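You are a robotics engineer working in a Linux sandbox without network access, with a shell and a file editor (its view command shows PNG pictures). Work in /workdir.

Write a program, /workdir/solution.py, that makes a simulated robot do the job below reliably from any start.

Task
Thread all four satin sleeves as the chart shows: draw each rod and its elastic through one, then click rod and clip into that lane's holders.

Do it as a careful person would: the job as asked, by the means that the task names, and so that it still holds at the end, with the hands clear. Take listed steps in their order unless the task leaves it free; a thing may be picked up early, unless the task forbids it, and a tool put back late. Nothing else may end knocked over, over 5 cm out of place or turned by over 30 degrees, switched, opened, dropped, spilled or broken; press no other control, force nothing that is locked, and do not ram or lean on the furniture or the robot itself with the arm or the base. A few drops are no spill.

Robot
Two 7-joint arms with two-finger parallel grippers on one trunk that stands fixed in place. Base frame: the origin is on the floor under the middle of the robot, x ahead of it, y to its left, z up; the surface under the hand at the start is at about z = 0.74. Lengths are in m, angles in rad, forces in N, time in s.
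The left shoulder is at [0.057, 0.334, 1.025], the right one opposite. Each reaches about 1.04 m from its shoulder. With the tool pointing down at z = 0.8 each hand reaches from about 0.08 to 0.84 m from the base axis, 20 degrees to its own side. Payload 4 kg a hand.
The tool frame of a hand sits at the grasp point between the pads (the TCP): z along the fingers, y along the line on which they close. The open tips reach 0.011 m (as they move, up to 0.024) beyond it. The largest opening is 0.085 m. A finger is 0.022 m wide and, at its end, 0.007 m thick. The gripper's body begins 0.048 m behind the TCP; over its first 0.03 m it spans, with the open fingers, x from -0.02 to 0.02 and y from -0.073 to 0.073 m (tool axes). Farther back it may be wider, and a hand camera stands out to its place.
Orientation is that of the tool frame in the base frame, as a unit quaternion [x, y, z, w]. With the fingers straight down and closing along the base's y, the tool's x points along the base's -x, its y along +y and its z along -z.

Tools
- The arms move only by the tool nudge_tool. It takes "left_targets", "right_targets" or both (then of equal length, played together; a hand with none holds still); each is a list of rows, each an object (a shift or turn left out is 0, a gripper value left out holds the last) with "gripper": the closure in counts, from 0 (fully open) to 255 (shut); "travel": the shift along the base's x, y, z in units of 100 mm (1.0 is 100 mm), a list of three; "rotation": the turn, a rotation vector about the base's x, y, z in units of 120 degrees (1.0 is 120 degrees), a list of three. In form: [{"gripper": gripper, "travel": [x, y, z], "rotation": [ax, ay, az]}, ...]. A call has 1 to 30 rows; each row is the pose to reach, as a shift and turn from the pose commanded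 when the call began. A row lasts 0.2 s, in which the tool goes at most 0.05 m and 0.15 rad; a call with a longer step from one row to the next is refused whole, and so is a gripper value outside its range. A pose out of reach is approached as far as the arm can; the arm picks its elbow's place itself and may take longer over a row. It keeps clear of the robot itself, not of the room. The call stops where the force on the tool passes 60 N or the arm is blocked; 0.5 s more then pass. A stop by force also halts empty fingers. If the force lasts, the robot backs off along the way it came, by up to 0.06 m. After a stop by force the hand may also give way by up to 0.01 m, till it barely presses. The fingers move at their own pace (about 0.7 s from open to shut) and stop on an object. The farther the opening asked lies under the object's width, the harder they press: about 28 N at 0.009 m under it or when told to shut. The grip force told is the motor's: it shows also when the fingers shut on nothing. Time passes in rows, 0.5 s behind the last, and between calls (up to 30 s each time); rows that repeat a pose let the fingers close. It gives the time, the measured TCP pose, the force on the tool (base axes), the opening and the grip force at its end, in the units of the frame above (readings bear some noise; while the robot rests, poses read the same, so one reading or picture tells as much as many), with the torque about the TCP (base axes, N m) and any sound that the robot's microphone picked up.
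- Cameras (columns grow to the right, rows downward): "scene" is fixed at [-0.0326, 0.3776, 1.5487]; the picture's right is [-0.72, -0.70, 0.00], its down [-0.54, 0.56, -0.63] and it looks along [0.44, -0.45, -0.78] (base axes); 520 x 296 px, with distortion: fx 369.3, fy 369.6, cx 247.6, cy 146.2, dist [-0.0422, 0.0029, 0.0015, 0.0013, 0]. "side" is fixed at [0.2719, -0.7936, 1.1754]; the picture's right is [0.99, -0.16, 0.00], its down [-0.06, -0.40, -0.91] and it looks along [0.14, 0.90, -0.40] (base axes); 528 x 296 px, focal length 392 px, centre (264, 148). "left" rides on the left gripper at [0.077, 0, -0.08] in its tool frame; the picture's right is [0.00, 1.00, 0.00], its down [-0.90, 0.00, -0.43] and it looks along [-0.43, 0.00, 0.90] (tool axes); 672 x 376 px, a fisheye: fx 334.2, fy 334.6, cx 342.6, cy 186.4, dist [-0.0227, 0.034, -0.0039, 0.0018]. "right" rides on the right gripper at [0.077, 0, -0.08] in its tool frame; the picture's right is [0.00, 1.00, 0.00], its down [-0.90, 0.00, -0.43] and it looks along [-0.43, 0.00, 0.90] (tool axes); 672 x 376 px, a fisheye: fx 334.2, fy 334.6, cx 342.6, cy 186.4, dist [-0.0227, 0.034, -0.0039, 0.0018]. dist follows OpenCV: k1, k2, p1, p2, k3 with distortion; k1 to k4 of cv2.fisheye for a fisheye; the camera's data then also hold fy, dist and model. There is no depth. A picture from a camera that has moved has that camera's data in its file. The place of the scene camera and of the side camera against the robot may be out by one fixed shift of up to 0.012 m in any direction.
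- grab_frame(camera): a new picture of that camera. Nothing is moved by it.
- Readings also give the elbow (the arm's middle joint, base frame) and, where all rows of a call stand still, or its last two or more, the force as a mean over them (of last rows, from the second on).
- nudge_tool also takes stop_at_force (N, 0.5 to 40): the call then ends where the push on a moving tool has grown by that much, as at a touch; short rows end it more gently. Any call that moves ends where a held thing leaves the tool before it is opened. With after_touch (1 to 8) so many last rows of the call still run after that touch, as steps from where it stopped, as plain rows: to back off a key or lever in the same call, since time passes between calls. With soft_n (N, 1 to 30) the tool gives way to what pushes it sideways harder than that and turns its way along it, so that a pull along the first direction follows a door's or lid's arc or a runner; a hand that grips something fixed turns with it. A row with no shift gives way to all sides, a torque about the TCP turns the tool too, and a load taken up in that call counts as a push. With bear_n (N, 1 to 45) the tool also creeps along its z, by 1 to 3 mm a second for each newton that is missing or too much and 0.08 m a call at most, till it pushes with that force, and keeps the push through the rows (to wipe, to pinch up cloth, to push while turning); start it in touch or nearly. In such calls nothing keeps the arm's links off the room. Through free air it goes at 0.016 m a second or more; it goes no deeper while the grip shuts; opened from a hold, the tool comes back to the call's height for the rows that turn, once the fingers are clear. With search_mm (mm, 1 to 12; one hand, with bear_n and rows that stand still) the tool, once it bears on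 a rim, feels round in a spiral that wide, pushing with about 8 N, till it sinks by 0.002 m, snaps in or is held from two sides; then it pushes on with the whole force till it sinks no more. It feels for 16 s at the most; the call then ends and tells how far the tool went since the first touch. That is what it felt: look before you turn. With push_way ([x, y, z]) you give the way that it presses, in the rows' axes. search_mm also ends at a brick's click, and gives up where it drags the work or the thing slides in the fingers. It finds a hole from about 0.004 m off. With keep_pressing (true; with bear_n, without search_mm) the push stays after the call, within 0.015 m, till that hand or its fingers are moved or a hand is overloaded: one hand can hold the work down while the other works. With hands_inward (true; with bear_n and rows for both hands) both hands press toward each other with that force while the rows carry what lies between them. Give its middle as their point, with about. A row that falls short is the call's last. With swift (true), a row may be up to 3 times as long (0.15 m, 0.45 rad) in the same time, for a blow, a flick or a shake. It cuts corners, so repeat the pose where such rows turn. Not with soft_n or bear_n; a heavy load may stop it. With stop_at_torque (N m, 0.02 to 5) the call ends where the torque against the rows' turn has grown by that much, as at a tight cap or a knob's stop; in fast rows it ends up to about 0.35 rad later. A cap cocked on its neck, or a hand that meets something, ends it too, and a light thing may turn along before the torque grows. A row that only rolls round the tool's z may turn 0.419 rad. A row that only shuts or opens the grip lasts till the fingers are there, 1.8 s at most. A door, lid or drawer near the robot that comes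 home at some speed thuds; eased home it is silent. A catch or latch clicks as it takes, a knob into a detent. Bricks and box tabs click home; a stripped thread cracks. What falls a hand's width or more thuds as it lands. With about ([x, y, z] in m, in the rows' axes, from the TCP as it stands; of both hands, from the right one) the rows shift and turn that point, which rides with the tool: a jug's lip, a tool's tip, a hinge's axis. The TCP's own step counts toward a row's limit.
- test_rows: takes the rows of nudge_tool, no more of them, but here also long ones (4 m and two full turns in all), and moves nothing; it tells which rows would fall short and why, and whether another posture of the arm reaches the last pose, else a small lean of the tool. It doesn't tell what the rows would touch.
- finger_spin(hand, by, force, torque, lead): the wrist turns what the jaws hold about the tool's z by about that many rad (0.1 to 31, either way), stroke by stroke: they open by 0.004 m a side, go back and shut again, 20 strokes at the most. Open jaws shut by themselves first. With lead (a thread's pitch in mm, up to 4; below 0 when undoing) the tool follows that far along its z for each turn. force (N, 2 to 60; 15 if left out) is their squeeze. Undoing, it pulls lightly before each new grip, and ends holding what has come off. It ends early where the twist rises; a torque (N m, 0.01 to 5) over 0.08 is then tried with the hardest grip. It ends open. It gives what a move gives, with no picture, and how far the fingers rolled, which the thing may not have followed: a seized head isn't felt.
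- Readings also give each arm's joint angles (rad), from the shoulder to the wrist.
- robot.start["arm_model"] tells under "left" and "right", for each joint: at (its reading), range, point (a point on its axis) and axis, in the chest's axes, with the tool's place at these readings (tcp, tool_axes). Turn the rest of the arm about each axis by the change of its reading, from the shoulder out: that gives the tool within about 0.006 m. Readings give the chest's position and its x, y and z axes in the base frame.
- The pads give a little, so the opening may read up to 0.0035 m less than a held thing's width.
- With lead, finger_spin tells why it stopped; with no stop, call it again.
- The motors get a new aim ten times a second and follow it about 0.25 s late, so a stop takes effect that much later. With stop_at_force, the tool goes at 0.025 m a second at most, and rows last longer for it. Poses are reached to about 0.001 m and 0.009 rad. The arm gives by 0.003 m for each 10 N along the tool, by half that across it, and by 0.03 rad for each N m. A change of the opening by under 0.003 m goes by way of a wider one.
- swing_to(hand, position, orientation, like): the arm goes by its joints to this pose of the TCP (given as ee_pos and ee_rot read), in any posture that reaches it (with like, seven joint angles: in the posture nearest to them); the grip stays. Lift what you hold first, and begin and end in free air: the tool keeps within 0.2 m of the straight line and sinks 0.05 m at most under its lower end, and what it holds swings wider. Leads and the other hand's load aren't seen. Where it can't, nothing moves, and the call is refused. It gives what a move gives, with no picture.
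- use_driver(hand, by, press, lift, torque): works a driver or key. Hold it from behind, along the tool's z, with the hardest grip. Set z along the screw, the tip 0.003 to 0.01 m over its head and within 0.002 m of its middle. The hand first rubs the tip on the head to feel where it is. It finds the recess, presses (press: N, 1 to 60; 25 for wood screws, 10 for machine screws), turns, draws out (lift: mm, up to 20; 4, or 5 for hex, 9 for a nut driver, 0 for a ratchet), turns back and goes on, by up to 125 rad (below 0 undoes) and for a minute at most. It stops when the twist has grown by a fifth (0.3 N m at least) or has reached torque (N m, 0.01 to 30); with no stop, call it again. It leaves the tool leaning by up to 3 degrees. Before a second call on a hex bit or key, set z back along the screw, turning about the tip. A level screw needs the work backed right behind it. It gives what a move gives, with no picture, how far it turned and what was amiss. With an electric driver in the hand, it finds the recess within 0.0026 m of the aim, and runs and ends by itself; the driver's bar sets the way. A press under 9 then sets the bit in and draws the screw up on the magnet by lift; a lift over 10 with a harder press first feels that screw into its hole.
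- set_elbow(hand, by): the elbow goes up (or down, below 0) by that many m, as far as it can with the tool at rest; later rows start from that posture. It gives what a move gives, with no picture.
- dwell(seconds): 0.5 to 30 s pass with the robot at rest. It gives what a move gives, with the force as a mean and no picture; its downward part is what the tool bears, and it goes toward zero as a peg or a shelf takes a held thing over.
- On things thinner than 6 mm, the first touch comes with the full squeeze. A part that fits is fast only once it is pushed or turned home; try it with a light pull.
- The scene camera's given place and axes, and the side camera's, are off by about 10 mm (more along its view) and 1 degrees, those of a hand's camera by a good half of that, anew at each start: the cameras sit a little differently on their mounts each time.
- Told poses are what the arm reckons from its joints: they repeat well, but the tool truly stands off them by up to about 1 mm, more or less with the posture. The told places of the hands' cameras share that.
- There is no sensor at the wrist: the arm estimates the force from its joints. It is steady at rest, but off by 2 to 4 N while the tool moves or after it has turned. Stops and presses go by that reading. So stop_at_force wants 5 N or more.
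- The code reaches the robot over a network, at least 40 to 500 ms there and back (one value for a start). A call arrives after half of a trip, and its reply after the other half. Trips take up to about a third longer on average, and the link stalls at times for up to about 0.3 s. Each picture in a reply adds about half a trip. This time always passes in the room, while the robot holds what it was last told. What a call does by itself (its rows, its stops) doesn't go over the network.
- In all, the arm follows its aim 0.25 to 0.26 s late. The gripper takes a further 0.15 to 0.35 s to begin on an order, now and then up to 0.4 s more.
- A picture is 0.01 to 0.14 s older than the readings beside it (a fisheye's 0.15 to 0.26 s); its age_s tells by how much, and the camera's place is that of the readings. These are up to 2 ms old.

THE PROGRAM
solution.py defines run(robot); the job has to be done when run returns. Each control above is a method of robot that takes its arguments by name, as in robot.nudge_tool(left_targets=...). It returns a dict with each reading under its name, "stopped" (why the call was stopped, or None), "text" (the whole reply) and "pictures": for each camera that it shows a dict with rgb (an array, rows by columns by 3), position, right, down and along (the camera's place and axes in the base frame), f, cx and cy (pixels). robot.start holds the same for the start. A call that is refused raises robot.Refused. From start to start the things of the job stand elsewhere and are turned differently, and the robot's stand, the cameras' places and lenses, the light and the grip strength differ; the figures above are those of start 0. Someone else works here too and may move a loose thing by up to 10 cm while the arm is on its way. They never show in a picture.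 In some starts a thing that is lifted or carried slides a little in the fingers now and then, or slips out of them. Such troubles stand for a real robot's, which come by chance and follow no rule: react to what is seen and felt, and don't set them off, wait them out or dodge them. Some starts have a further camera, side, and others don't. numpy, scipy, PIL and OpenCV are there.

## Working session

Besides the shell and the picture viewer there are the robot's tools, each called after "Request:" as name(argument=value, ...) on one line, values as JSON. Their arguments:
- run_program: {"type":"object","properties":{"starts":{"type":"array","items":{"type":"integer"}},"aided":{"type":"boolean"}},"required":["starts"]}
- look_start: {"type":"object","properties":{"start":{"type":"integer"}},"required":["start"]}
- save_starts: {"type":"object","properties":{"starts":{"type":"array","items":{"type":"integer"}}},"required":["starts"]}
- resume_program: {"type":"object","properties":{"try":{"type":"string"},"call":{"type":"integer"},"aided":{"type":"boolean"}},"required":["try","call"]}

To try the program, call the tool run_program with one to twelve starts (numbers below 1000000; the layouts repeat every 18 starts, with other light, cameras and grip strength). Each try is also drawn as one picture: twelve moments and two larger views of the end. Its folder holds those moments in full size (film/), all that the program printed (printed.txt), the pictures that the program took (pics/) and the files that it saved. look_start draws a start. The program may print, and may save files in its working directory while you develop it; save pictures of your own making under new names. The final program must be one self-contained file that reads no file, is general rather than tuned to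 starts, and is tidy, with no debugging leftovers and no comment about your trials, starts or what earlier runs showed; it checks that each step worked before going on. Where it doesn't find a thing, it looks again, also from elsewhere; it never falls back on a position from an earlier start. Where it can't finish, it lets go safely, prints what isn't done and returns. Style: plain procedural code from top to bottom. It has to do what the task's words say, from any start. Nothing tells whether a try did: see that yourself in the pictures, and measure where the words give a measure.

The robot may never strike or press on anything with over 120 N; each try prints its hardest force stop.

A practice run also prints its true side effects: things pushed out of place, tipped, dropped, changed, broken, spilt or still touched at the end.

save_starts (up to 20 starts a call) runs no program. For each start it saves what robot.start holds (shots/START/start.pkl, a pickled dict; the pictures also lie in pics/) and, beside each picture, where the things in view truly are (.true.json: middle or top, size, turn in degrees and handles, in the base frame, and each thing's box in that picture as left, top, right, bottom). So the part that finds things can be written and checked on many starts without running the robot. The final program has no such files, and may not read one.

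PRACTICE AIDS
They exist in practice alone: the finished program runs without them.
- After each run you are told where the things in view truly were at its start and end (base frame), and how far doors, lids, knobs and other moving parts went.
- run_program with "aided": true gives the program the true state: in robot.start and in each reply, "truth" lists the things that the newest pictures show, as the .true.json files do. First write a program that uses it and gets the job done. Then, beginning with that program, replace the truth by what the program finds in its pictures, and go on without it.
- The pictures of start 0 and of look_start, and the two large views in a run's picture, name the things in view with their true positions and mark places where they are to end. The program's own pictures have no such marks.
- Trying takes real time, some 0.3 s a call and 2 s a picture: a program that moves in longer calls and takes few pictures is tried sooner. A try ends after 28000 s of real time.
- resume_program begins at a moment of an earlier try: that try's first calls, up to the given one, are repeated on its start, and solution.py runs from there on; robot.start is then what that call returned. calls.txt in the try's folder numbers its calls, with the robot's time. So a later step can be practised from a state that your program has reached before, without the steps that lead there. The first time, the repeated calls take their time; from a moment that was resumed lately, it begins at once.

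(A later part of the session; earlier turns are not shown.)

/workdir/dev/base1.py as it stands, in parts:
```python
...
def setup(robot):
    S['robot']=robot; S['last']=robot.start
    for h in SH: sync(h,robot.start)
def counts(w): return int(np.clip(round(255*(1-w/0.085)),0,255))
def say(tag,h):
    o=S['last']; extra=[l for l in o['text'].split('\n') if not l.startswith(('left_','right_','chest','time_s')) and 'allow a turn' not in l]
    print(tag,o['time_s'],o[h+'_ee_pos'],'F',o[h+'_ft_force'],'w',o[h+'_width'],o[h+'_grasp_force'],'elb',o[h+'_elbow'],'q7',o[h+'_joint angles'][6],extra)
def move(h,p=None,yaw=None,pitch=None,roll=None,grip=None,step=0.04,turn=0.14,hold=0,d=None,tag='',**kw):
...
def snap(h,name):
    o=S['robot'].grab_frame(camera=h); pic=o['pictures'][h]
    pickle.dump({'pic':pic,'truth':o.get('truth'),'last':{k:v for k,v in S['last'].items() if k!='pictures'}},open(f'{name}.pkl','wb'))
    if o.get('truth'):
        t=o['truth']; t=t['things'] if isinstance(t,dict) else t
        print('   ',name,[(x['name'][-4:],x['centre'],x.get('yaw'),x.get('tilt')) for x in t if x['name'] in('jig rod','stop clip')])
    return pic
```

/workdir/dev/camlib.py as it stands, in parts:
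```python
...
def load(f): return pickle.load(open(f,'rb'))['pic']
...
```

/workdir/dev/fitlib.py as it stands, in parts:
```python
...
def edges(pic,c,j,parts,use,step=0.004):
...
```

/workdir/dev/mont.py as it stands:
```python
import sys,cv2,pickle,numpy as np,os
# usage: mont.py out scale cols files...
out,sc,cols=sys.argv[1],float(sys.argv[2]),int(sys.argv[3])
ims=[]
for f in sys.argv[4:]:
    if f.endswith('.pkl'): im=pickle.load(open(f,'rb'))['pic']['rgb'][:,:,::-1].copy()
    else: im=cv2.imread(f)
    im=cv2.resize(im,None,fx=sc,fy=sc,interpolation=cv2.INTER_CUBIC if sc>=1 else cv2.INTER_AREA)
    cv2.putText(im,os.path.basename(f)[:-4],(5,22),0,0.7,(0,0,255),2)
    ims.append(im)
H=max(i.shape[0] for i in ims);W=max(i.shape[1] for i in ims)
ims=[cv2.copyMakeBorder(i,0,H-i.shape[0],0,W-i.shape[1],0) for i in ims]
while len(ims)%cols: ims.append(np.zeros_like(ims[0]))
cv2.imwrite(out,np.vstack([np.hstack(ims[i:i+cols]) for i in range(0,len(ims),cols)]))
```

Request:
resume_program(try="runs/006_start0", call=15, aided=true)

```text
start 0: the program ran to its end; ended at 108 s after 57 calls; force stops 0; side effects: none; picture: runs/007_start0/film.png
truly, at the start (base frame, m): elastic cord middle [0.305, 0.106, 0.755]; stop clip middle [0.298, 0.175, 0.771], turned -90.0 degrees; jig rod middle [0.292, -0.011, 0.766], turned -90.0 degrees; elastic cord middle [0.361, 0.16, 0.753]; stop clip middle [0.412, 0.257, 0.759], turned -169.0 degrees; jig rod middle [0.368, -0.011, 0.766], turned -90.0 degrees; elastic cord middle [0.361, 0.141, 0.757]; stop clip middle [0.295, 0.238, 0.765], turned -129.0 degrees; jig rod middle [0.444, -0.009, 0.767], turned -90.0 degrees; elastic cord middle [0.581, 0.102, 0.754]; stop clip middle [0.605,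 0.121, 0.766], turned -1.0 degrees; jig rod middle [0.52, -0.011, 0.766], turned -90.0 degrees; threading jig middle [0.419, -0.146, 0.773], turned -90.0 degrees; threading chart middle [0.647, -0.13, 0.886], turned -90.0 degrees
truly, at the end (base frame, m): elastic cord middle [0.306, -0.139, 0.772]; stop clip middle [0.33, -0.055, 0.778], turned -89.0 degrees; jig rod middle [0.292, -0.311, 0.77], turned -89.0 degrees; elastic cord middle [0.361, 0.161, 0.753]; stop clip middle [0.412, 0.257, 0.759], turned -169.0 degrees; jig rod middle [0.368, -0.011, 0.766], turned -90.0 degrees; elastic cord middle [0.36, 0.142, 0.758]; stop clip middle [0.295, 0.238, 0.765], turned -130.0 degrees; jig rod middle [0.444, -0.009, 0.766], turned -90.0 degrees; elastic cord middle [0.581, 0.102, 0.754]; stop clip middle [0.605, 0.121, 0.766], turned -1.0 degrees; jig rod middle [0.52, -0.011, 0.766], turned -90.0 degrees; threading jig middle [0.419, -0.146, 0.773], turned -90.0 degrees; threading chart middle [0.647, -0.13, 0.886], turned -90.0 degrees
 [0.295, 0.238, 0.765], -130.0, 18), (' rod', [0.444, -0.009, 0.766], -90.0, 0), ('clip', [0.605, 0.121, 0.766], -1.0, 18), (' rod', [0.52, -0.011, 0.766], -90.0, 0)]
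open 88.1 [0.3299, -0.0454, 0.8071] F [-0.9, 0.5, -0.2] w 0.0221 0.1 elb [0.2791, 0.1651, 1.3441] q7 0.269 []
    g8 [('clip', [0.33, -0.055, 0.778], -89.0, 0), (' rod', [0.292, -0.311, 0.77], -89.0, 0), ('clip', [0.412, 0.257, 0.759], -169.0, 0), (' rod', [0.368, -0.011, 0.766], -90.0, 0), ('clip', [0.295, 0.238, 0.765], -130.0, 18), (' rod', [0.444, -0.009, 0.766], -90.0, 0), ('clip', [0.605, 0.121, 0.766], -1.0, 18), (' rod', [0.52, -0.011, 0.766], -90.0, 0)]
 90.3 [0.3296, -0.0636, 0.8097] F [0.9, 0.1, 1.4] w 0.0221 0.0 elb [0.2791, 0.155, 1.339] q7 0.26 []
press 91.7 [0.3296, -0.0635, 0.8076] F [0.2, -0.8, 1.2] w 0.0221 0.0 elb [0.2789, 0.1538, 1.3382] q7 0.258 []
press 93.0 [0.3295, -0.0635, 0.8066] F [-0.7, 0.0, 0.2] w 0.0221 0.0 elb [0.2789, 0.1538, 1.3382] q7 0.257 []
press 94.4 [0.3294, -0.0636, 0.8047] F [1.2, 0.2, -0.7] w 0.0221 0.1 elb [0.28, 0.153, 1.3369] q7 0.257 []
press 95.8 [0.3295, -0.0635, 0.8037] F [1.4, -0.4, 0.1] w 0.0221 0.1 elb [0.2797, 0.152, 1.336] q7 0.255 []
press 97.1 [0.3297, -0.0638, 0.8022] F [1.1, 1.1, 2.2] w 0.0221 0.6 elb [0.281, 0.152, 1.336] q7 0.253 []
press 98.5 [0.3297, -0.0638, 0.8021] F [1.4, 1.2, 5.2] w 0.0221 0.1 elb [0.281, 0.1521, 1.3351] q7 0.253 []
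press 99.9 [0.3297, -0.0638, 0.8021] F [0.9, 1.4, 7.1] w 0.0221 0.3 elb [0.2811, 0.1511, 1.335] q7 0.253 []
press 101.2 [0.3297, -0.0638, 0.8021] F [0.8, 2.5, 10.5] w 0.0221 0.0 elb [0.2811, 0.1511, 1.335] q7 0.253 []
press 102.5 [0.3298, -0.0638, 0.8021] F [0.0, 3.5, 13.6] w 0.0225 0.1 elb [0.2811, 0.1511, 1.335] q7 0.253 []
press 103.9 [0.3299, -0.0638, 0.802] F [0.1, 4.8, 18.2] w 0.0225 1.4 elb [0.2811, 0.1511, 1.335] q7 0.253 []
press 105.3 [0.3299, -0.0638, 0.802] F [-0.8, 5.5, 20.4] w 0.0229 1.8 elb [0.2811, 0.1511, 1.335] q7 0.255 []
press 106.7 [0.33, -0.0638, 0.8019] F [-0.5, 5.7, 24.3] w 0.0229 2.0 elb [0.2811, 0.1511, 1.335] q7 0.255 []
 108.0 [0.3301, -0.0637, 0.8415] F [0.6, 0.4, -1.5] w 0.0221 0.0 elb [0.269, 0.169, 1.353] q7 0.286 []
    g9 [('clip', [0.33, -0.055, 0.778], -89.0, 0), (' rod', [0.292, -0.311, 0.77], -89.0, 0), ('clip', [0.412, 0.257, 0.759], -169.0, 0), (' rod', [0.368, -0.011, 0.766], -90.0, 0), ('clip', [0.295, 0.238, 0.765], -130.0, 18), (' rod', [0.444, -0.009, 0.766], -90.0, 0), ('clip', [0.605, 0.121, 0.766], -1.0, 18), (' rod', [0.52, -0.011, 0.766], -90.0, 0)]
```

```bash
cd /workdir; R=runs/007_start0; cut -c1-210 $R/printed.txt | head -60; python3 dev/mont.py v/a.png 0.95 3 $R/g{0,1,2,4}.pkl $R/e{8,9}.pkl $R/f{0,1,2}.pkl $R/g{6,8,9}.pkl
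```

```text
 37.8 [0.2976, 0.1846, 0.8723] F [0.0, 2.0, 2.4] w 0.03 0.2 elb [0.1711, 0.3302, 1.431] q7 0.75 []
    g0 [('clip', [0.298, 0.175, 0.771], -90.0, 0), (' rod', [0.291, -0.124, 0.786], -90.0, 3), ('clip', [0.412, 0.257, 0.759], -169.0, 0), (' rod', [0.368, -0.011, 0.766], -90.0, 0), ('clip', [0.295, 0.238, 0.7
 42.0 [0.2983, 0.1849, 0.8008] F [2.5, -0.9, 1.4] w 0.03 0.1 elb [0.2431, 0.2889, 1.4009] q7 0.538 []
    g1 [('clip', [0.298, 0.175, 0.771], -90.0, 0), (' rod', [0.291, -0.124, 0.786], -90.0, 3), ('clip', [0.412, 0.257, 0.759], -169.0, 0), (' rod', [0.368, -0.011, 0.766], -90.0, 0), ('clip', [0.295, 0.238, 0.7
close 44.1 [0.2984, 0.1849, 0.8009] F [1.1, -0.1, 1.8] w 0.0124 27.9 elb [0.243, 0.2901, 1.4022] q7 0.538 []
    g2 [('clip', [0.298, 0.175, 0.772], -89.0, 0), (' rod', [0.291, -0.124, 0.786], -90.0, 3), ('clip', [0.412, 0.257, 0.759], -169.0, 0), (' rod', [0.368, -0.011, 0.766], -90.0, 0), ('clip', [0.295, 0.238, 0.7
 45.8 [0.2975, 0.1842, 0.8412] F [0.8, 0.3, -0.9] w 0.0124 27.9 elb [0.2039, 0.3169, 1.4199] q7 0.653 []
    g3 [('clip', [0.297, 0.175, 0.812], -89.0, 0), (' rod', [0.291, -0.124, 0.786], -90.0, 3), ('clip', [0.412, 0.257, 0.759], -169.0, 0), (' rod', [0.368, -0.011, 0.766], -90.0, 0), ('clip', [0.295, 0.238, 0.7
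 48.4 [0.3113, -0.015, 0.8519] F [1.2, -0.9, 0.1] w 0.0124 27.5 elb [0.251, 0.2049, 1.3779] q7 0.302 []
    g4 [('clip', [0.311, -0.024, 0.823], -89.0, 0), (' rod', [0.291, -0.124, 0.786], -90.0, 3), ('clip', [0.412, 0.257, 0.759], -169.0, 0), (' rod', [0.368, -0.011, 0.766], -90.0, 0), ('clip', [0.295, 0.238, 0.
pull 51.5 [0.2923, -0.3851, 0.8044] F [-0.9, 4.0, 2.8] w 0.0048 24.9 elb [0.2032, -0.3941, 1.4149] q7 1.564 []
down 53.2 [0.2917, -0.3854, 0.7932] F [0.1, 3.0, 2.2] w 0.0048 24.9 elb [0.22, -0.395, 1.4089] q7 1.543 []
    e8 [('clip', [0.311, -0.024, 0.823], -89.0, 0), (' rod', [0.292, -0.311, 0.775], -90.0, 3), ('clip', [0.412, 0.257, 0.759], -169.0, 0), (' rod', [0.368, -0.011, 0.766], -90.0, 0), ('clip', [0.295, 0.238, 0.
open 55.3 [0.2918, -0.3854, 0.7933] F [-0.2, 2.6, 3.2] w 0.0199 0.0 elb [0.22, -0.395, 1.4089] q7 1.543 []
 56.7 [0.2917, -0.3852, 0.8337] F [-0.2, 2.5, 1.6] w 0.0199 0.0 elb [0.1609, -0.386, 1.4291] q7 1.616 []
    e9 [('clip', [0.311, -0.024, 0.823], -89.0, 0), (' rod', [0.292, -0.311, 0.77], -89.0, 0), ('clip', [0.412, 0.257, 0.759], -169.0, 0), (' rod', [0.368, -0.011, 0.766], -90.0, 0), ('clip', [0.295, 0.238, 0.7
 60.4 [0.2927, -0.3208, 0.8231] F [0.5, 4.1, 4.6] w 0.042 0.1 elb [0.1831, -0.3149, 1.4268] q7 0.14 []
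    f0 [('clip', [0.311, -0.024, 0.823], -89.0, 0), (' rod', [0.292, -0.311, 0.77], -89.0, 0), ('clip', [0.412, 0.257, 0.759], -169.0, 0), (' rod', [0.368, -0.011, 0.766], -90.0, 0), ('clip', [0.295, 0.238, 0.7
 61.9 [0.2925, -0.3209, 0.7984] F [-1.3, 4.2, 3.0] w 0.042 0.0 elb [0.2201, -0.3169, 1.4141] q7 0.185 []
press 63.3 [0.2924, -0.3211, 0.7974] F [-0.5, 3.1, 4.3] w 0.042 0.0 elb [0.2209, -0.317, 1.4131] q7 0.187 []
press 64.7 [0.2924, -0.3208, 0.7955] F [0.1, 3.6, 3.5] w 0.042 0.1 elb [0.2241, -0.3182, 1.412] q7 0.188 []
press 66.0 [0.2928, -0.3208, 0.7951] F [0.3, 3.6, 5.4] w 0.042 0.0 elb [0.225, -0.317, 1.412] q7 0.188 []
press 67.4 [0.2927, -0.3208, 0.795] F [-0.3, 4.9, 9.8] w 0.042 0.4 elb [0.225, -0.317, 1.412] q7 0.188 []
press 68.8 [0.2927, -0.321, 0.7948] F [-1.0, 4.2, 16.2] w 0.0424 1.3 elb [0.2249, -0.318, 1.4119] q7 0.188 []
press 70.1 [0.2927, -0.3205, 0.7947] F [-0.2, 4.4, 18.3] w 0.0428 1.9 elb [0.2248, -0.3169, 1.4121] q7 0.187 []
press 71.5 [0.2928, -0.3209, 0.7946] F [-1.6, 4.5, 22.4] w 0.0433 2.7 elb [0.226, -0.3229, 1.411] q7 0.103 []
press 72.8 [0.2929, -0.3209, 0.7944] F [-1.6, 3.0, 28.3] w 0.0441 5.1 elb [0.2269, -0.3312, 1.4109] q7 -0.009 []
press 74.2 [0.2929, -0.3208, 0.7943] F [-2.8, 3.7, 31.6] w 0.0443 5.6 elb [0.2269, -0.3382, 1.411] q7 -0.122 []
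    f1 [('clip', [0.311, -0.024, 0.823], -89.0, 0), (' rod', [0.292, -0.311, 0.77], -89.0, 1), ('clip', [0.412, 0.257, 0.759], -169.0, 0), (' rod', [0.368, -0.011, 0.766], -90.0, 0), ('clip', [0.295, 0.238, 0.7
 75.8 [0.2912, -0.3211, 0.8262] F [-0.4, 4.1, 4.0] w 0.042 0.0 elb [0.178, -0.3428, 1.428] q7 -0.101 ['stopped in row 3 (right hand): the held thing left the tool; the commanded pose is now the measured one']
    f2 [('clip', [0.311, -0.024, 0.823], -89.0, 0), (' rod', [0.292, -0.311, 0.77], -89.0, 0), ('clip', [0.412, 0.257, 0.759], -169.0, 0), (' rod', [0.368, -0.011, 0.766], -90.0, 0), ('clip', [0.295, 0.238, 0.7
 77.6 [0.3296, -0.0465, 0.8269] F [1.2, 2.2, -0.7] w 0.0124 28.2 elb [0.2719, 0.1742, 1.3532] q7 0.284 []
    g5 [('clip', [0.329, -0.056, 0.798], -89.0, 0), (' rod', [0.292, -0.311, 0.77], -89.0, 0), ('clip', [0.412, 0.257, 0.759], -169.0, 0), (' rod', [0.368, -0.011, 0.766], -90.0, 0), ('clip', [0.295, 0.238, 0.7
 79.5 [0.3296, -0.0463, 0.8122] F [1.8, 1.2, 1.3] w 0.0124 28.1 elb [0.2771, 0.1669, 1.3461] q7 0.274 []
    g6 [('clip', [0.329, -0.056, 0.783], -89.0, 0), (' rod', [0.292, -0.311, 0.77], -89.0, 0), ('clip', [0.412, 0.257, 0.759], -169.0, 0), (' rod', [0.368, -0.011, 0.766], -90.0, 0), ('clip', [0.295, 0.238, 0.7
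press 81.2 [0.3297, -0.0466, 0.811] F [2.2, 0.5, -0.3] w 0.0124 28.7 elb [0.2779, 0.167, 1.346] q7 0.272 []
press 82.6 [0.3299, -0.0464, 0.8086] F [1.6, 0.9, -0.3] w 0.0124 27.5 elb [0.278, 0.1651, 1.344] q7 0.271 []
press 84.0 [0.33, -0.0463, 0.8081] F [-0.4, 0.9, -0.6] w 0.0124 28.1 elb [0.2791, 0.1651, 1.3441] q7 0.271 []
press 85.4 [0.33, -0.0454, 0.8071] F [-1.3, 2.3, 3.0] w 0.0124 27.6 elb [0.2791, 0.1651, 1.3441] q7 0.269 ['heard: snap']
    g7 [('clip', [0.33, -0.055, 0.778], -89.0, 0), (' rod', [0.292, -0.311, 0.77], -89.0, 0), ('clip', [0.412, 0.257, 0.759], -169.0, 0), (' rod', [0.368, -0.011, 0.766], -90.0, 0), ('clip', [0.295, 0.238, 0.76
open 88.1 [0.3299, -0.0454, 0.8071] F [-0.9, 0.5, -0.2] w 0.0221 0.1 elb [0.2791, 0.1651, 1.3441] q7 0.269 []
    g8 [('clip', [0.33, -0.055, 0.778], -89.0, 0), (' rod', [0.292, -0.311, 0.77], -89.0, 0), ('clip', [0.412, 0.257, 0.759], -169.0, 0), (' rod', [0.368, -0.011, 0.766], -90.0, 0), ('clip', [0.295, 0.238, 0.76
 90.3 [0.3296, -0.0636, 0.8097] F [0.9, 0.1, 1.4] w 0.0221 0.0 elb [0.2791, 0.155, 1.339] q7 0.26 []
press 91.7 [0.3296, -0.0635, 0.8076] F [0.2, -0.8, 1.2] w 0.0221 0.0 elb [0.2789, 0.1538, 1.3382] q7 0.258 []
press 93.0 [0.3295, -0.0635, 0.8066] F [-0.7, 0.0, 0.2] w 0.0221 0.0 elb [0.2789, 0.1538, 1.3382] q7 0.257 []
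press 94.4 [0.3294, -0.0636, 0.8047] F [1.2, 0.2, -0.7] w 0.0221 0.1 elb [0.28, 0.153, 1.3369] q7 0.257 []
press 95.8 [0.3295, -0.0635, 0.8037] F [1.4, -0.4, 0.1] w 0.0221 0.1 elb [0.2797, 0.152, 1.336] q7 0.255 []
press 97.1 [0.3297, -0.0638, 0.8022] F [1.1, 1.1, 2.2] w 0.0221 0.6 elb [0.281, 0.152, 1.336] q7 0.253 []
press 98.5 [0.3297, -0.0638, 0.8021] F [1.4, 1.2, 5.2] w 0.0221 0.1 elb [0.281, 0.1521, 1.3351] q7 0.253 []
press 99.9 [0.3297, -0.0638, 0.8021] F [0.9, 1.4, 7.1] w 0.0221 0.3 elb [0.2811, 0.1511, 1.335] q7 0.253 []
press 101.2 [0.3297, -0.0638, 0.8021] F [0.8, 2.5, 10.5] w 0.0221 0.0 elb [0.2811, 0.1511, 1.335] q7 0.253 []
press 102.5 [0.3298, -0.0638, 0.8021] F [0.0, 3.5, 13.6] w 0.0225 0.1 elb [0.2811, 0.1511, 1.335] q7 0.253 []
press 103.9 [0.3299, -0.0638, 0.802] F [0.1, 4.8, 18.2] w 0.0225 1.4 elb [0.2811, 0.1511, 1.335] q7 0.253 []
press 105.3 [0.3299, -0.0638, 0.802] F [-0.8, 5.5, 20.4] w 0.0229 1.8 elb [0.2811, 0.1511, 1.335] q7 0.255 []
press 106.7 [0.33, -0.0638, 0.8019] F [-0.5, 5.7, 24.3] w 0.0229 2.0 elb [0.2811, 0.1511, 1.335] q7 0.255 []
 108.0 [0.3301, -0.0637, 0.8415] F [0.6, 0.4, -1.5] w 0.0221 0.0 elb [0.269, 0.169, 1.353] q7 0.286 []
    g9 [('clip', [0.33, -0.055, 0.778], -89.0, 0), (' rod', [0.292, -0.311, 0.77], -89.0, 0), ('clip', [0.412, 0.257, 0.759], -169.0, 0), (' rod', [0.368, -0.011, 0.766], -90.0, 0), ('clip', [0.295, 0.238, 0.76
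```

View /workdir/v/a.png

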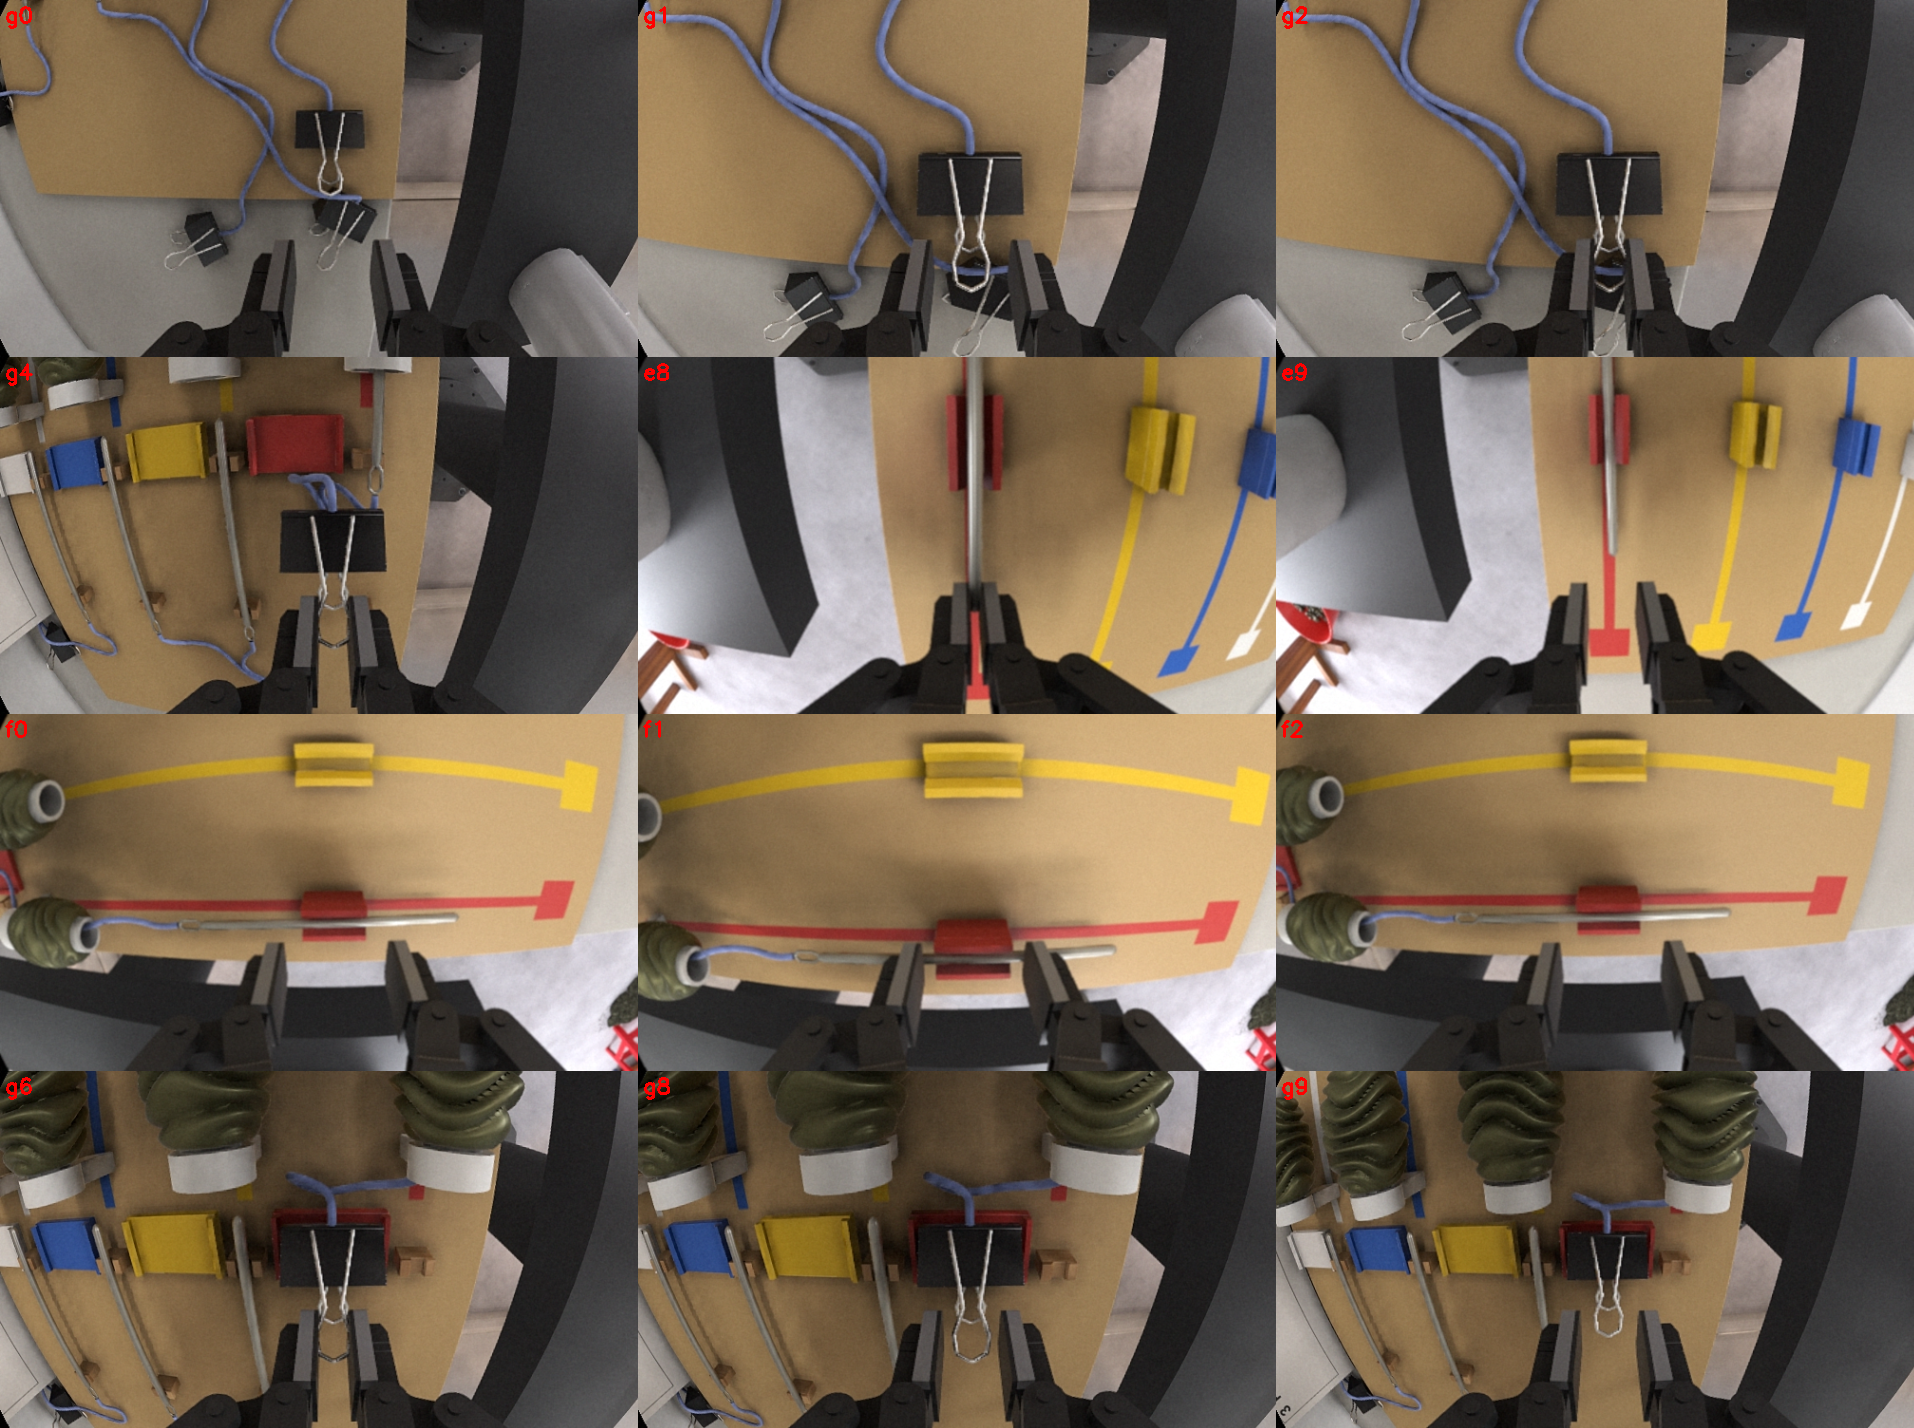

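```bash
cd /workdir; grep -n "" runs/007_start0/calls.txt | sed -n 24,34p; sed -i "s/^        print('   ',name,.*/        print('   ',name,[(x['name'][-4:],x['centre'],x.get('yaw'),x.get('tilt')) for x in t if x['name'] in('jig rod','stop clip')][S.get('lo',0):S.get('hi',2)])/; s/,'elb',o\[h+'_elbow'\],'q7',o\[h+'_joint angles'\]\[6\],extra/,extra/" dev/base1.py; cat dev/base1.py > solution.py; cat >> solution.py <<'EOF'
def run(robot):
    setup(robot)
    J=np.array([0.4186,-0.1452,0.7523])
    L=J+[-0.127,0,0]
    move('right',L+[0,-0.2495,0.052],step=0.02,tag='pull')
    move('right',d=[0,0,-0.0135],step=0.004,tag='down',hold=2);snap('right','e7')
    for i in range(4):
        o=move('right',d=[0,0,-0.001],step=0.002,hold=2,tag='press')
    snap('right','e8')
    move('right',grip=counts(0.02),hold=2,tag='open')
    move('right',d=[0,0,0.04],hold=1);snap('right','e9')
    move('right',L+[0,-0.1755,0.07],yaw=-180,grip=counts(0.042),hold=1)
    move('right',L+[0,-0.1755,0.045],hold=1)
    for i in range(12):
        o=move('right',d=[0,0,-0.001],step=0.002,hold=2,tag='press')
        if o['right_ft_force'][2]>20: break
    snap('right','f1')
EOF
```

```text
24:24 48.4 s nudge_tool
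25:25 48.6 s grab_frame
26:26 51.5 s nudge_tool
27:27 53.2 s nudge_tool
28:28 53.5 s grab_frame
29:29 55.3 s nudge_tool
30:30 56.7 s nudge_tool
31:31 56.9 s grab_frame
32:32 60.4 s nudge_tool
33:33 60.7 s grab_frame
34:34 61.9 s nudge_tool
```

Request:
resume_program(try="runs/007_start0", call=25, aided=true)

```text
start 0: the program ran to its end; ended at 79 s after 22 calls; force stops 0; side effects: cord rod is still touched; cord clip is still touched; picture: runs/008_start0/film.png
truly, at the start (base frame, m): elastic cord middle [0.305, 0.106, 0.755]; stop clip middle [0.298, 0.175, 0.771], turned -90.0 degrees; jig rod middle [0.292, -0.011, 0.766], turned -90.0 degrees; elastic cord middle [0.361, 0.16, 0.753]; stop clip middle [0.412, 0.257, 0.759], turned -169.0 degrees; jig rod middle [0.368, -0.011, 0.766], turned -90.0 degrees; elastic cord middle [0.361, 0.141, 0.757]; stop clip middle [0.295, 0.238, 0.765], turned -129.0 degrees; jig rod middle [0.444, -0.009, 0.767], turned -90.0 degrees; elastic cord middle [0.581, 0.102, 0.754]; stop clip middle [0.605, 0.121, 0.766], turned -1.0 degrees; jig rod middle [0.52, -0.011, 0.766], turned -90.0 degrees; threading jig middle [0.419, -0.146, 0.773], turned -90.0 degrees; threading chart middle [0.647, -0.13, 0.886], turned -90.0 degrees
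truly, at the end (base frame, m): elastic cord middle [0.301, -0.136, 0.781]; stop clip middle [0.311, -0.024, 0.823], turned -89.0 degrees; jig rod middle [0.292, -0.321, 0.771], turned -90.0 degrees; elastic cord middle [0.361, 0.161, 0.753]; stop clip middle [0.412, 0.257, 0.759], turned -169.0 degrees; jig rod middle [0.368, -0.011, 0.766], turned -90.0 degrees; elastic cord middle [0.36, 0.142, 0.758]; stop clip middle [0.295, 0.238, 0.765], turned -130.0 degrees; jig rod middle [0.444, -0.009, 0.766], turned -90.0 degrees; elastic cord middle [0.581, 0.102, 0.754]; stop clip middle [0.605, 0.121, 0.766], turned -1.0 degrees; jig rod middle [0.52, -0.011, 0.766], turned -90.0 degrees; threading jig middle [0.419, -0.146, 0.773], turned -90.0 degrees; threading chart middle [0.647, -0.13, 0.886], turned -90.0 degrees
pull 51.5 [0.2923, -0.3947, 0.8041] F [-1.0, 4.0, 2.5] w 0.0048 25.0 []
down 53.4 [0.2921, -0.3946, 0.7913] F [-0.3, 3.0, 2.8] w 0.0048 25.2 []
    e7 [('clip', [0.311, -0.024, 0.823], -89.0, 0), (' rod', [0.292, -0.32, 0.773], -90.0, 2)]
press 55.1 [0.2919, -0.3944, 0.7902] F [-0.5, 3.0, 2.8] w 0.0048 25.4 []
press 56.5 [0.2919, -0.3945, 0.7893] F [0.5, 2.4, 2.4] w 0.0048 24.5 []
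press 57.8 [0.2922, -0.3943, 0.7887] F [0.0, 1.8, 3.3] w 0.0048 24.8 []
press 59.2 [0.2918, -0.3943, 0.7879] F [0.5, 1.3, 4.7] w 0.0048 24.5 ['heard: snap']
    e8 [('clip', [0.311, -0.024, 0.823], -89.0, 0), (' rod', [0.292, -0.321, 0.771], -90.0, 0)]
open 61.3 [0.2917, -0.3947, 0.787] F [0.2, 2.4, 3.1] w 0.0199 0.1 []
 62.6 [0.2923, -0.3944, 0.827] F [-0.8, 2.3, 3.1] w 0.0199 0.0 []
    e9 [('clip', [0.311, -0.024, 0.823], -89.0, 0), (' rod', [0.292, -0.321, 0.771], -90.0, 0)]
 66.4 [0.2924, -0.3209, 0.8227] F [-0.7, 4.7, 4.0] w 0.042 0.0 []
 67.6 [0.2911, -0.3207, 0.7977] F [-0.7, 4.2, 3.6] w 0.042 0.1 []
press 69.0 [0.2919, -0.3207, 0.7964] F [-1.2, 3.8, 4.3] w 0.042 0.0 []
press 70.3 [0.292, -0.3207, 0.7955] F [-0.5, 4.5, 4.3] w 0.042 0.0 []
press 71.7 [0.2919, -0.3206, 0.7955] F [-1.1, 4.5, 7.3] w 0.042 0.4 []
press 73.1 [0.2919, -0.3206, 0.7954] F [-0.6, 3.8, 11.0] w 0.042 0.0 []
press 74.4 [0.2919, -0.3207, 0.7954] F [-1.5, 3.4, 13.7] w 0.0424 0.8 []
press 75.8 [0.2919, -0.3208, 0.7953] F [-1.8, 2.9, 17.0] w 0.0424 2.0 []
press 77.2 [0.2919, -0.3209, 0.7952] F [-1.4, 2.5, 19.6] w 0.0428 2.4 []
press 78.5 [0.2919, -0.3204, 0.7952] F [-3.1, 2.7, 22.3] w 0.0433 3.1 []
    f1 [('clip', [0.311, -0.024, 0.823], -89.0, 0), (' rod', [0.292, -0.321, 0.771], -90.0, 0)]
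```

```bash
mkdir -p /workdir/src; cd /workdir; cat > src/a_head.py <<'EOF'
"""Thread four sleeves: draw each rod and its elastic through a tube, then click rod and clip home.

The jig frame has its origin in the middle of the board's top face: u runs across the lanes (from
the red to the white one), v along them (from the rod holders to the cradles) and w up.
"""
import itertools

import cv2
import numpy as np
from scipy import ndimage
from scipy.optimize import least_squares
from scipy.spatial import ConvexHull, cKDTree
from scipy.spatial.transform import Rotation

# ---------------------------------------------------------------- sizes of the things (m)

TABLE_Z = 0.74
BOARD_HALF = np.array([0.1672, 0.36])
BOARD_THICK = 0.012
LANE_COLOURS = ("red", "yellow", "blue", "white")
LANE_U = -0.127 + 0.076 * np.arange(4)
TUBE_W, TUBE_MOUTH_V, TUBE_END_V = 0.0355, 0.040, -0.0385
HOLDER_V, HOLDER_SEAT_W, HOLDER_TOP_W = -0.1755, 0.018, 0.022
TRAY_DU, TRAY_V, TRAY_FLOOR_W = 0.038, 0.0774, 0.006
CRADLE_V, CRADLE_SEAT_W = (0.084, 0.186), 0.0143
ROD_LENGTH, ROD_RADIUS, EYE_LENGTH = 0.15, 0.0025, 0.014
CORD_LENGTH, CORD_RADIUS = 0.24, 0.0018
TIP_REACH = 0.024            # how far the shut fingertips reach beyond the TCP
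HANDS = ("left", "right")

EOF
cat > src/b_camera.py <<'EOF'

# ---------------------------------------------------------------- hand cameras

def unit(vector):
    return vector / np.maximum(np.linalg.norm(vector, axis=-1, keepdims=True), 1e-12)


def make_view(picture, hand, reading):
    """A hand camera's picture with its told place and the mask of what the fingers leave free."""
    left, _, right = np.linalg.svd(np.array([picture["right"], picture["down"], picture["along"]], float).T)
    view = {"rgb": picture["rgb"], "hand": hand, "told_place": np.array(picture["position"], float),
            "told_axes": left @ right, "focal": np.array([picture["f"], picture["fy"]]),
            "centre": np.array([picture["cx"], picture["cy"]]), "dist": np.array(picture["dist"], float),
            "tcp": np.array(reading[hand + "_ee_pos"], float),
            "tool": Rotation.from_quat(reading[hand + "_ee_rot"]).as_matrix(),
            "width": reading[hand + "_width"]}
    view["log"] = np.log(cv2.GaussianBlur(view["rgb"].astype(np.float32), (0, 0), 0.7) + 8)
    return view


def mount(view, error):
    """Correct the view's place by the camera's mounting error (shift and turn in its own axes)."""
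    view["place"] = view["told_place"] + view["told_axes"] @ error[:3]
    view["axes"] = view["told_axes"] @ Rotation.from_rotvec(error[3:]).as_matrix()
    return view


def lens_stretch(view, angle):
    k, square = view["dist"], angle * angle
    return 1 + square * (k[0] + square * (k[1] + square * (k[2] + square * k[3])))


def project(view, points):
    local = (points - view["place"]) @ view["axes"]
    radius = np.maximum(np.hypot(local[..., 0], local[..., 1]), 1e-9)
    angle = np.minimum(np.arctan2(radius, local[..., 2]), 1.6)
    return local[..., :2] * (angle * lens_stretch(view, angle) / radius)[..., None] * view["focal"] + view["centre"]


def rays(view, pixels):
    flat = (pixels - view["centre"]) / view["focal"]
    angle = radius = np.maximum(np.hypot(flat[..., 0], flat[..., 1]), 1e-9)
    for _ in range(6):
        angle = radius / lens_stretch(view, angle)
    local = np.concatenate([flat * (np.sin(angle) / radius)[..., None], np.cos(angle)[..., None]], -1)
    return local @ view["axes"].T


def sample(image, pixels, outside=0.0):
    """Bilinear values of an image at an array of (column, row) places."""
    flat = np.asarray(pixels, np.float32).reshape(-1, 2)
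    count = len(flat)
    flat = np.concatenate([flat, np.zeros((1024 - count % 1024, 2), np.float32)]).reshape(-1, 1024, 2)
    values = cv2.remap(image, flat, None, cv2.INTER_LINEAR, borderValue=[outside] * 3)
    return values.reshape((-1,) + image.shape[2:])[:count].reshape(np.shape(pixels)[:-1] + image.shape[2:])


def box(x0, x1, y0, y1, z0, z1):
    return np.array(list(itertools.product((x0, x1), (y0, y1), (z0, z1))), float)


def finger_parts(width):
    """Convex hulls round pads, finger backs and links, in the tool frame."""
    half = width / 2
    tip = 0.011 + 0.013 * np.sqrt(max(0.0, 1 - (width / 0.086) ** 2))
    parts = []
    for side in (-1, 1):
        pad = box(-0.012, 0.012, half - 0.001, half + 0.009, tip - 0.038, tip + 0.001)
        back = np.vstack([box(-0.009, 0.009, half, half + 0.012, tip - 0.012, tip - 0.010),
                          box(-0.009, 0.009, half, half + 0.018, tip - 0.045, tip - 0.035)])
        links = np.vstack([box(-0.020, 0.020, half + 0.001, half + 0.033, tip - 0.050, tip - 0.038),
                           box(-0.020, 0.020, 0.008, 0.073, -0.095, -0.075)])
        parts += [part * [1, side, 1] for part in (pad, back, links)]
    return parts


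def outline(view, corners):
    """The picture polygon of a convex body."""
    first, second = np.triu_indices(len(corners), 1)
    points = np.vstack([corners[first] + (corners[second] - corners[first]) * t for t in np.linspace(0, 1, 5)])
    return cv2.convexHull(np.round(np.clip(project(view, points), -4000, 4000)).astype(np.int32))


def free_mask(view, margin=2):
    """1 where the picture shows the room, 0 on the fingers, the border and the lens's dark corners."""
    height, width = view["rgb"].shape[:2]
    columns, rows = np.meshgrid(np.arange(width), np.arange(height))
    radius = np.hypot((columns - view["centre"][0]) / view["focal"][0], (rows - view["centre"][1]) / view["focal"][1])
    mask = (radius < 1.04).astype(np.uint8)
    for part in finger_parts(view["width"]):
        cv2.fillConvexPoly(mask, outline(view, part @ view["tool"].T + view["tcp"]), 0)
    kernel = np.ones((2 * margin + 1, 2 * margin + 1), np.uint8)
    return cv2.erode(mask, kernel, borderValue=0).astype(np.float32)

EOF
cat > src/c_jig.py <<'EOF'

# ---------------------------------------------------------------- the jig: model, search and fit

def prism(profile, v0, v1):
    return np.array([[u, v, w] for u, w in profile for v in (v0, v1)])


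def cylinder(u, w, radius, v0, v1, sides=12):
    angles = np.arange(sides) * 2 * np.pi / sides
    return prism(zip(u + radius * np.cos(angles), w + radius * np.sin(angles)), v0, v1)


def jig_parts():
    """The jig as named convex parts, in the jig frame."""
    parts = [("board", box(-BOARD_HALF[0], BOARD_HALF[0], -BOARD_HALF[1], BOARD_HALF[1], -BOARD_THICK, 0))]
    for colour, u in zip(LANE_COLOURS, LANE_U):
        tray = u + TRAY_DU
        shapes = [box(u - 0.0034, u + 0.0034, -0.324, 0.058, 0, 0.0002),
                  box(u - 0.0143, u + 0.0143, -0.3385, -0.31, 0, 0.0002),
                  box(u - 0.0085, u + 0.0085, HOLDER_V - 0.016, HOLDER_V + 0.016, 0, 0.0155),
                  box(tray - 0.0246, tray + 0.0246, TRAY_V - 0.0151, TRAY_V + 0.0151, 0, TRAY_FLOOR_W)]
        for side in (-1, 1):
            jaw = ((0.003, 0.0155), (0.0085, 0.0155), (0.009, HOLDER_TOP_W), (0.006, HOLDER_TOP_W), (0.003, 0.019))
            shapes.append(prism([(u + side * du, w) for du, w in jaw], HOLDER_V - 0.016, HOLDER_V + 0.016))
            shapes.append(box(tray + side * 0.021, tray + side * 0.0246, TRAY_V - 0.0151, TRAY_V + 0.0151, 0, 0.0098))
        parts += [(colour, shape) for shape in shapes]
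        parts += [("tube", cylinder(u, TUBE_W, 0.0145, 0.026, TUBE_MOUTH_V)),
                  ("tube", cylinder(u, TUBE_W, 0.0103, TUBE_END_V, 0.026)),
                  ("tube", box(u - 0.008, u + 0.008, 0.028, TUBE_MOUTH_V, 0, TUBE_W)),
                  ("sleeve", np.vstack([cylinder(u, TUBE_W, 0.0225, -0.018, 0.012),
                                        cylinder(u, TUBE_W, 0.0145, -0.034, 0.027)]))]
        parts += [("cradle", box(u - 0.009, u + 0.009, v - 0.004, v + 0.004, 0, 0.0175)) for v in CRADLE_V]
    return [(name, corners, ConvexHull(corners).equations) for name, corners in parts]


JIG_PARTS = jig_parts()
JIG_NAMES = np.array([part[0] for part in JIG_PARTS] + ["none"])


def turn_z(angle):
    return np.array([[np.cos(angle), -np.sin(angle), 0], [np.sin(angle), np.cos(angle), 0], [0, 0, 1]])


def to_base(jig, points):
    """jig is (x, y, z, yaw) of the jig frame in the base frame."""
    return np.asarray(points, float) @ turn_z(jig[3]).T + jig[:3]


def to_jig(jig, points):
    return (np.asarray(points, float) - jig[:3]) @ turn_z(jig[3])


def first_hit(origin, directions, hulls):
    """For each ray the index of the first convex hull that it meets (-1 for none) and the distance."""
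    nearest, index = np.full(len(directions), np.inf), np.full(len(directions), -1)
    for number, planes in enumerate(hulls):
        slope = directions @ planes[:, :3].T
        reach = -(planes[:, :3] @ origin + planes[:, 3]) / np.where(np.abs(slope) < 1e-12, 1e-12, slope)
        enter = np.where(slope < 0, reach, 0).max(1)
        hit = (enter <= np.where(slope >= 0, reach, np.inf).min(1)) & (enter < nearest)
        nearest[hit], index[hit] = enter[hit], number
    return index, nearest


def colour_feature(log, name):
    """A value that is higher on the named colour than on what surrounds it."""
    red, green, blue = log[..., 0], log[..., 1], log[..., 2]
    return {"red": red - green, "yellow": 0.8 * (green - blue), "blue": 0.6 * (blue - red),
            "white": 1.5 * (blue - red), "board": 1.2 * (red - blue)}[name]


def find_jig(views):
    """Rough jig pose from the red, yellow and blue markings, or None."""
    step = 0.003
    xs, ys = np.meshgrid(np.arange(-0.05, 1.0, step), np.arange(-0.9, 0.7, step), indexing="ij")
    plane = np.stack([xs, ys, np.full_like(xs, TABLE_Z + BOARD_THICK + 0.003)], -1)
    evidence = np.zeros((3,) + xs.shape, np.float32)
    for view in views:
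        pixels = project(view, plane)
        for layer, (colour, level) in zip(evidence, (("red", 0.65), ("yellow", 0.8), ("blue", 0.4))):
            mask = (colour_feature(view["log"], colour) > level) * free_mask(view)
            np.maximum(layer, sample(mask, pixels), out=layer)
    evidence = [cv2.GaussianBlur(layer, (0, 0), 1.5) for layer in evidence]
    best_score, best = 0.0, None
    for yaw in np.radians(np.arange(-20, 20.1, 1.0)):
        scores = []
        for layer, colour in zip(evidence, LANE_COLOURS):
            template = np.zeros((181, 261), np.float32)
            for name, corners, _ in JIG_PARTS:
                if name == colour:
                    cells = (corners @ turn_z(yaw).T)[:, 1::-1] / step + [130, 90]
                    cv2.fillConvexPoly(template, cv2.convexHull(np.round(cells).astype(np.int32)), 1)
            scores.append(np.maximum(cv2.filter2D(layer, -1, template / template.sum(), borderType=0), 0))
        score = sum(np.sqrt(score) for score in scores) / 3
        row, column = np.unravel_index(score.argmax(), score.shape)
        if score[row, column] > best_score:
            best_score = score[row, column]
            best = np.array([xs[row, column], ys[row, column], TABLE_Z + BOARD_THICK, yaw])
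    return best if best_score > 0.4 else None


def jig_edges(view, jig):
    """Points on the outlines of the board and of its coloured parts that the view should show."""
    origin = to_jig(jig, view["place"])
    points, tangents, owners = [], [], []
    for name, corners, _ in JIG_PARTS:
        if name in LANE_COLOURS or name == "board":
            offsets = corners - origin
            ring = corners[ConvexHull(offsets[:, :2] / -offsets[:, 2:]).vertices]
            for start, end in zip(ring, np.roll(ring, -1, 0)):
                length = np.linalg.norm(end - start)
                count = int(length / (0.004 if length < 0.06 else 0.01))
                points += [start + (end - start) * (i + 0.5) / count for i in range(count)]
                tangents += [(end - start) / length] * count
                owners += [name] * count
    points, owners = np.array(points), np.array(owners)
    pixels = project(view, to_base(jig, points))
    along = unit(project(view, to_base(jig, points + 1e-4 * np.array(tangents))) - pixels)
    normals = np.stack([-along[:, 1], along[:, 0]], 1)
    keep = sample(free_mask(view, 5), pixels) > 0.99
    points, owners, pixels, normals = points[keep], owners[keep], pixels[keep], normals[keep]
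    hulls = [part[2] for part in JIG_PARTS]
    inner, outer, farther = (JIG_NAMES[first_hit(origin, rays(view, pixels + shift * normals) @ turn_z(jig[3]), hulls)[0]]
                             for shift in (-0.5, 0.7, 3.0))
    beyond = np.where(owners == "board", "none", "board")
    keep = (inner == owners) & (outer == beyond) & (farther == beyond)
    return points[keep], pixels[keep], normals[keep], owners[keep]


def measure_edges(view, pixels, normals, owners, reach):
    """How far along its normal each edge truly lies (pixels); nan where none is seen."""
    steps = np.arange(-reach - 3, reach + 3.01, 0.5)
    lines = pixels[:, None] + steps[None, :, None] * normals[:, None]
    colours, logs = sample(view["rgb"].astype(np.float32), lines), sample(view["log"], lines)
    shifts = np.full(len(pixels), np.nan)
    for i, name in enumerate(owners):
        feature = colour_feature(logs[i], name)
        drop = feature[3:-9] - feature[9:-3]
        k = drop.argmax()
        if drop[k] > 0.25:
            piece = colours[i, k + 1:k + 12] - colours[i, k + 11]
            inside = np.clip(piece @ piece[0] / (piece[0] @ piece[0] + 1e-6), 0, 1)
            shifts[i] = steps[k + 1] + 0.5 * (inside.sum() - 0.5)
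    return shifts


def fit_jig(views, jig, errors, reaches, calibrate):
    """Fit the jig pose, and with calibrate the cameras' mounting errors too, to the views' edges.

    Returns the pose, the errors and the share of the expected edges that was found in place.
    """
    start = np.concatenate([jig] + [errors[hand] for hand in HANDS])
    leeway = np.array([1, 1, 0.001 if calibrate else 0.0003, 1] + ([0.006] * 3 + [0.012] * 3) * 2)
    free = 16 if calibrate else 4
    values, share = start.copy(), 0.0

    def unpack(x):
        x = np.concatenate([x, start[free:]])
        return x[:4], {"left": x[4:10], "right": x[10:16]}

    for reach in reaches:
        jig, errors = unpack(values[:free])
        found, expected = [], 0
        for view in views:
            points, pixels, normals, owners = jig_edges(mount(view, errors[view["hand"]]), jig)
            shifts = measure_edges(view, pixels, normals, owners, reach)
            seen = np.isfinite(shifts)
            expected += len(points)
            found.append((points[seen], (pixels + shifts[:, None] * normals)[seen], normals[seen]))

        def misfit(x):
            pose, mounts = unpack(x)
            gaps = [((project(mount(view, mounts[view["hand"]]), to_base(pose, points)) - targets) * normals).sum(1)
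                    for view, (points, targets, normals) in zip(views, found)]
            return np.concatenate(gaps + [(x - start[:free]) / leeway[:free]])

        result = least_squares(misfit, values[:free], loss="cauchy", f_scale=max(0.6, reach / 5), x_scale=1e-3, max_nfev=15)
        values[:free] = result.x
        share = np.count_nonzero(np.abs(result.fun[:-free]) < 1.5) / max(expected, 40)
    jig, errors = unpack(values[:free])
    for view in views:
        mount(view, errors[view["hand"]])
    return jig, errors, share

EOF
cat > dev/lib.py <<'EOF'
import glob,pickle,json,time,sys,os
for _f in sorted(glob.glob('/workdir/src/[a-y]_*.py')):
    exec(compile(open(_f).read(),_f,'exec'))
def save(f,im): cv2.imwrite(f,np.ascontiguousarray(im[:,:,::-1]) if im.ndim==3 else im)
def tile(ims,cols):
    H=max(i.shape[0] for i in ims);W=max(i.shape[1] for i in ims)
    ims=[cv2.copyMakeBorder(i,0,H-i.shape[0]+2,0,W-i.shape[1]+2,0) for i in ims]
    while len(ims)%cols: ims.append(np.zeros_like(ims[0]))
    return np.vstack([np.hstack(ims[i:i+cols]) for i in range(0,len(ims),cols)])
def label(im,t):
    im=np.ascontiguousarray(im); cv2.putText(im,str(t),(4,18),0,0.6,(255,0,0),2); return im
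EOF
cat > /tmp/t.py <<'EOF'
exec(open('/workdir/dev/lib.py').read())
ims=[]
for s in range(18):
    d=pickle.load(open(f'shots/{s}/start.pkl','rb')); t0=time.time()
    views=[mount(make_view(d['pictures'][h],h,d),np.zeros(6)) for h in HANDS]
    j=find_jig(views); t1=time.time()
    T=[t for t in json.load(open(f'shots/{s}/pics/000_scene.true.json'))['things'] if t['name']=='threading jig'][0]
    j2,e,sh=fit_jig(views,j,{h:np.zeros(6) for h in HANDS},(12,6,3),True)
    print(s,((j[:2]-T['centre'][:2])*1000).round(0),np.degrees(j[3]).round(1),T['yaw']+90,((j2[:2]-T['centre'][:2])*1000).round(1),np.degrees(j2[3]).round(1),round(sh,2),round(t1-t0,1),round(time.time()-t1,1))
j,cs,g=pickle.load(open('dev/cal0.pk','rb'))
for n in ['runs/007_start0/g0','runs/007_start0/g4','runs/007_start0/e8','runs/007_start0/f0','runs/006_start0/f0','runs/005_start0/e2']:
    d=pickle.load(open(n+'.pkl','rb')); h='left' if n[-2]=='g' or n.startswith('runs/006') else 'right'
    v=mount(make_view(d['pic'],h,d['last']),cs[int(h=='right')]); m=free_mask(v)
    im=(255*(v['rgb']/255.)**0.6).astype(np.uint8); im[cv2.morphologyEx(m,cv2.MORPH_GRADIENT,np.ones((2,2)))>0]=(255,0,0); ims.append(im)
save('v/a.png',tile(ims,2))
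EOF
python3 /tmp/t.py
```

```text
0 [5. 2.] 1.0 0.0 [3.9 1. ] 0.6 0.92 1.0 0.3
1 [-7. -2.] -1.0 0.0 [-4.5 -1.9] -0.6 0.92 1.0 0.3Traceback (most recent call last):
  File "/tmp/t.py", line 8, in <module>
    j2,e,sh=fit_jig(views,j,{h:np.zeros(6) for h in HANDS},(12,6,3),True)
            ~~~~~~~^^^^^^^^^^^^^^^^^^^^^^^^^^^^^^^^^^^^^^^^^^^^^^^^^^^^^^
  File "/workdir/src/c_jig.py", line 152, in fit_jig
    start = np.concatenate([jig] + [errors[hand] for hand in HANDS])
ValueError: zero-dimensional arrays cannot be concatenated
```

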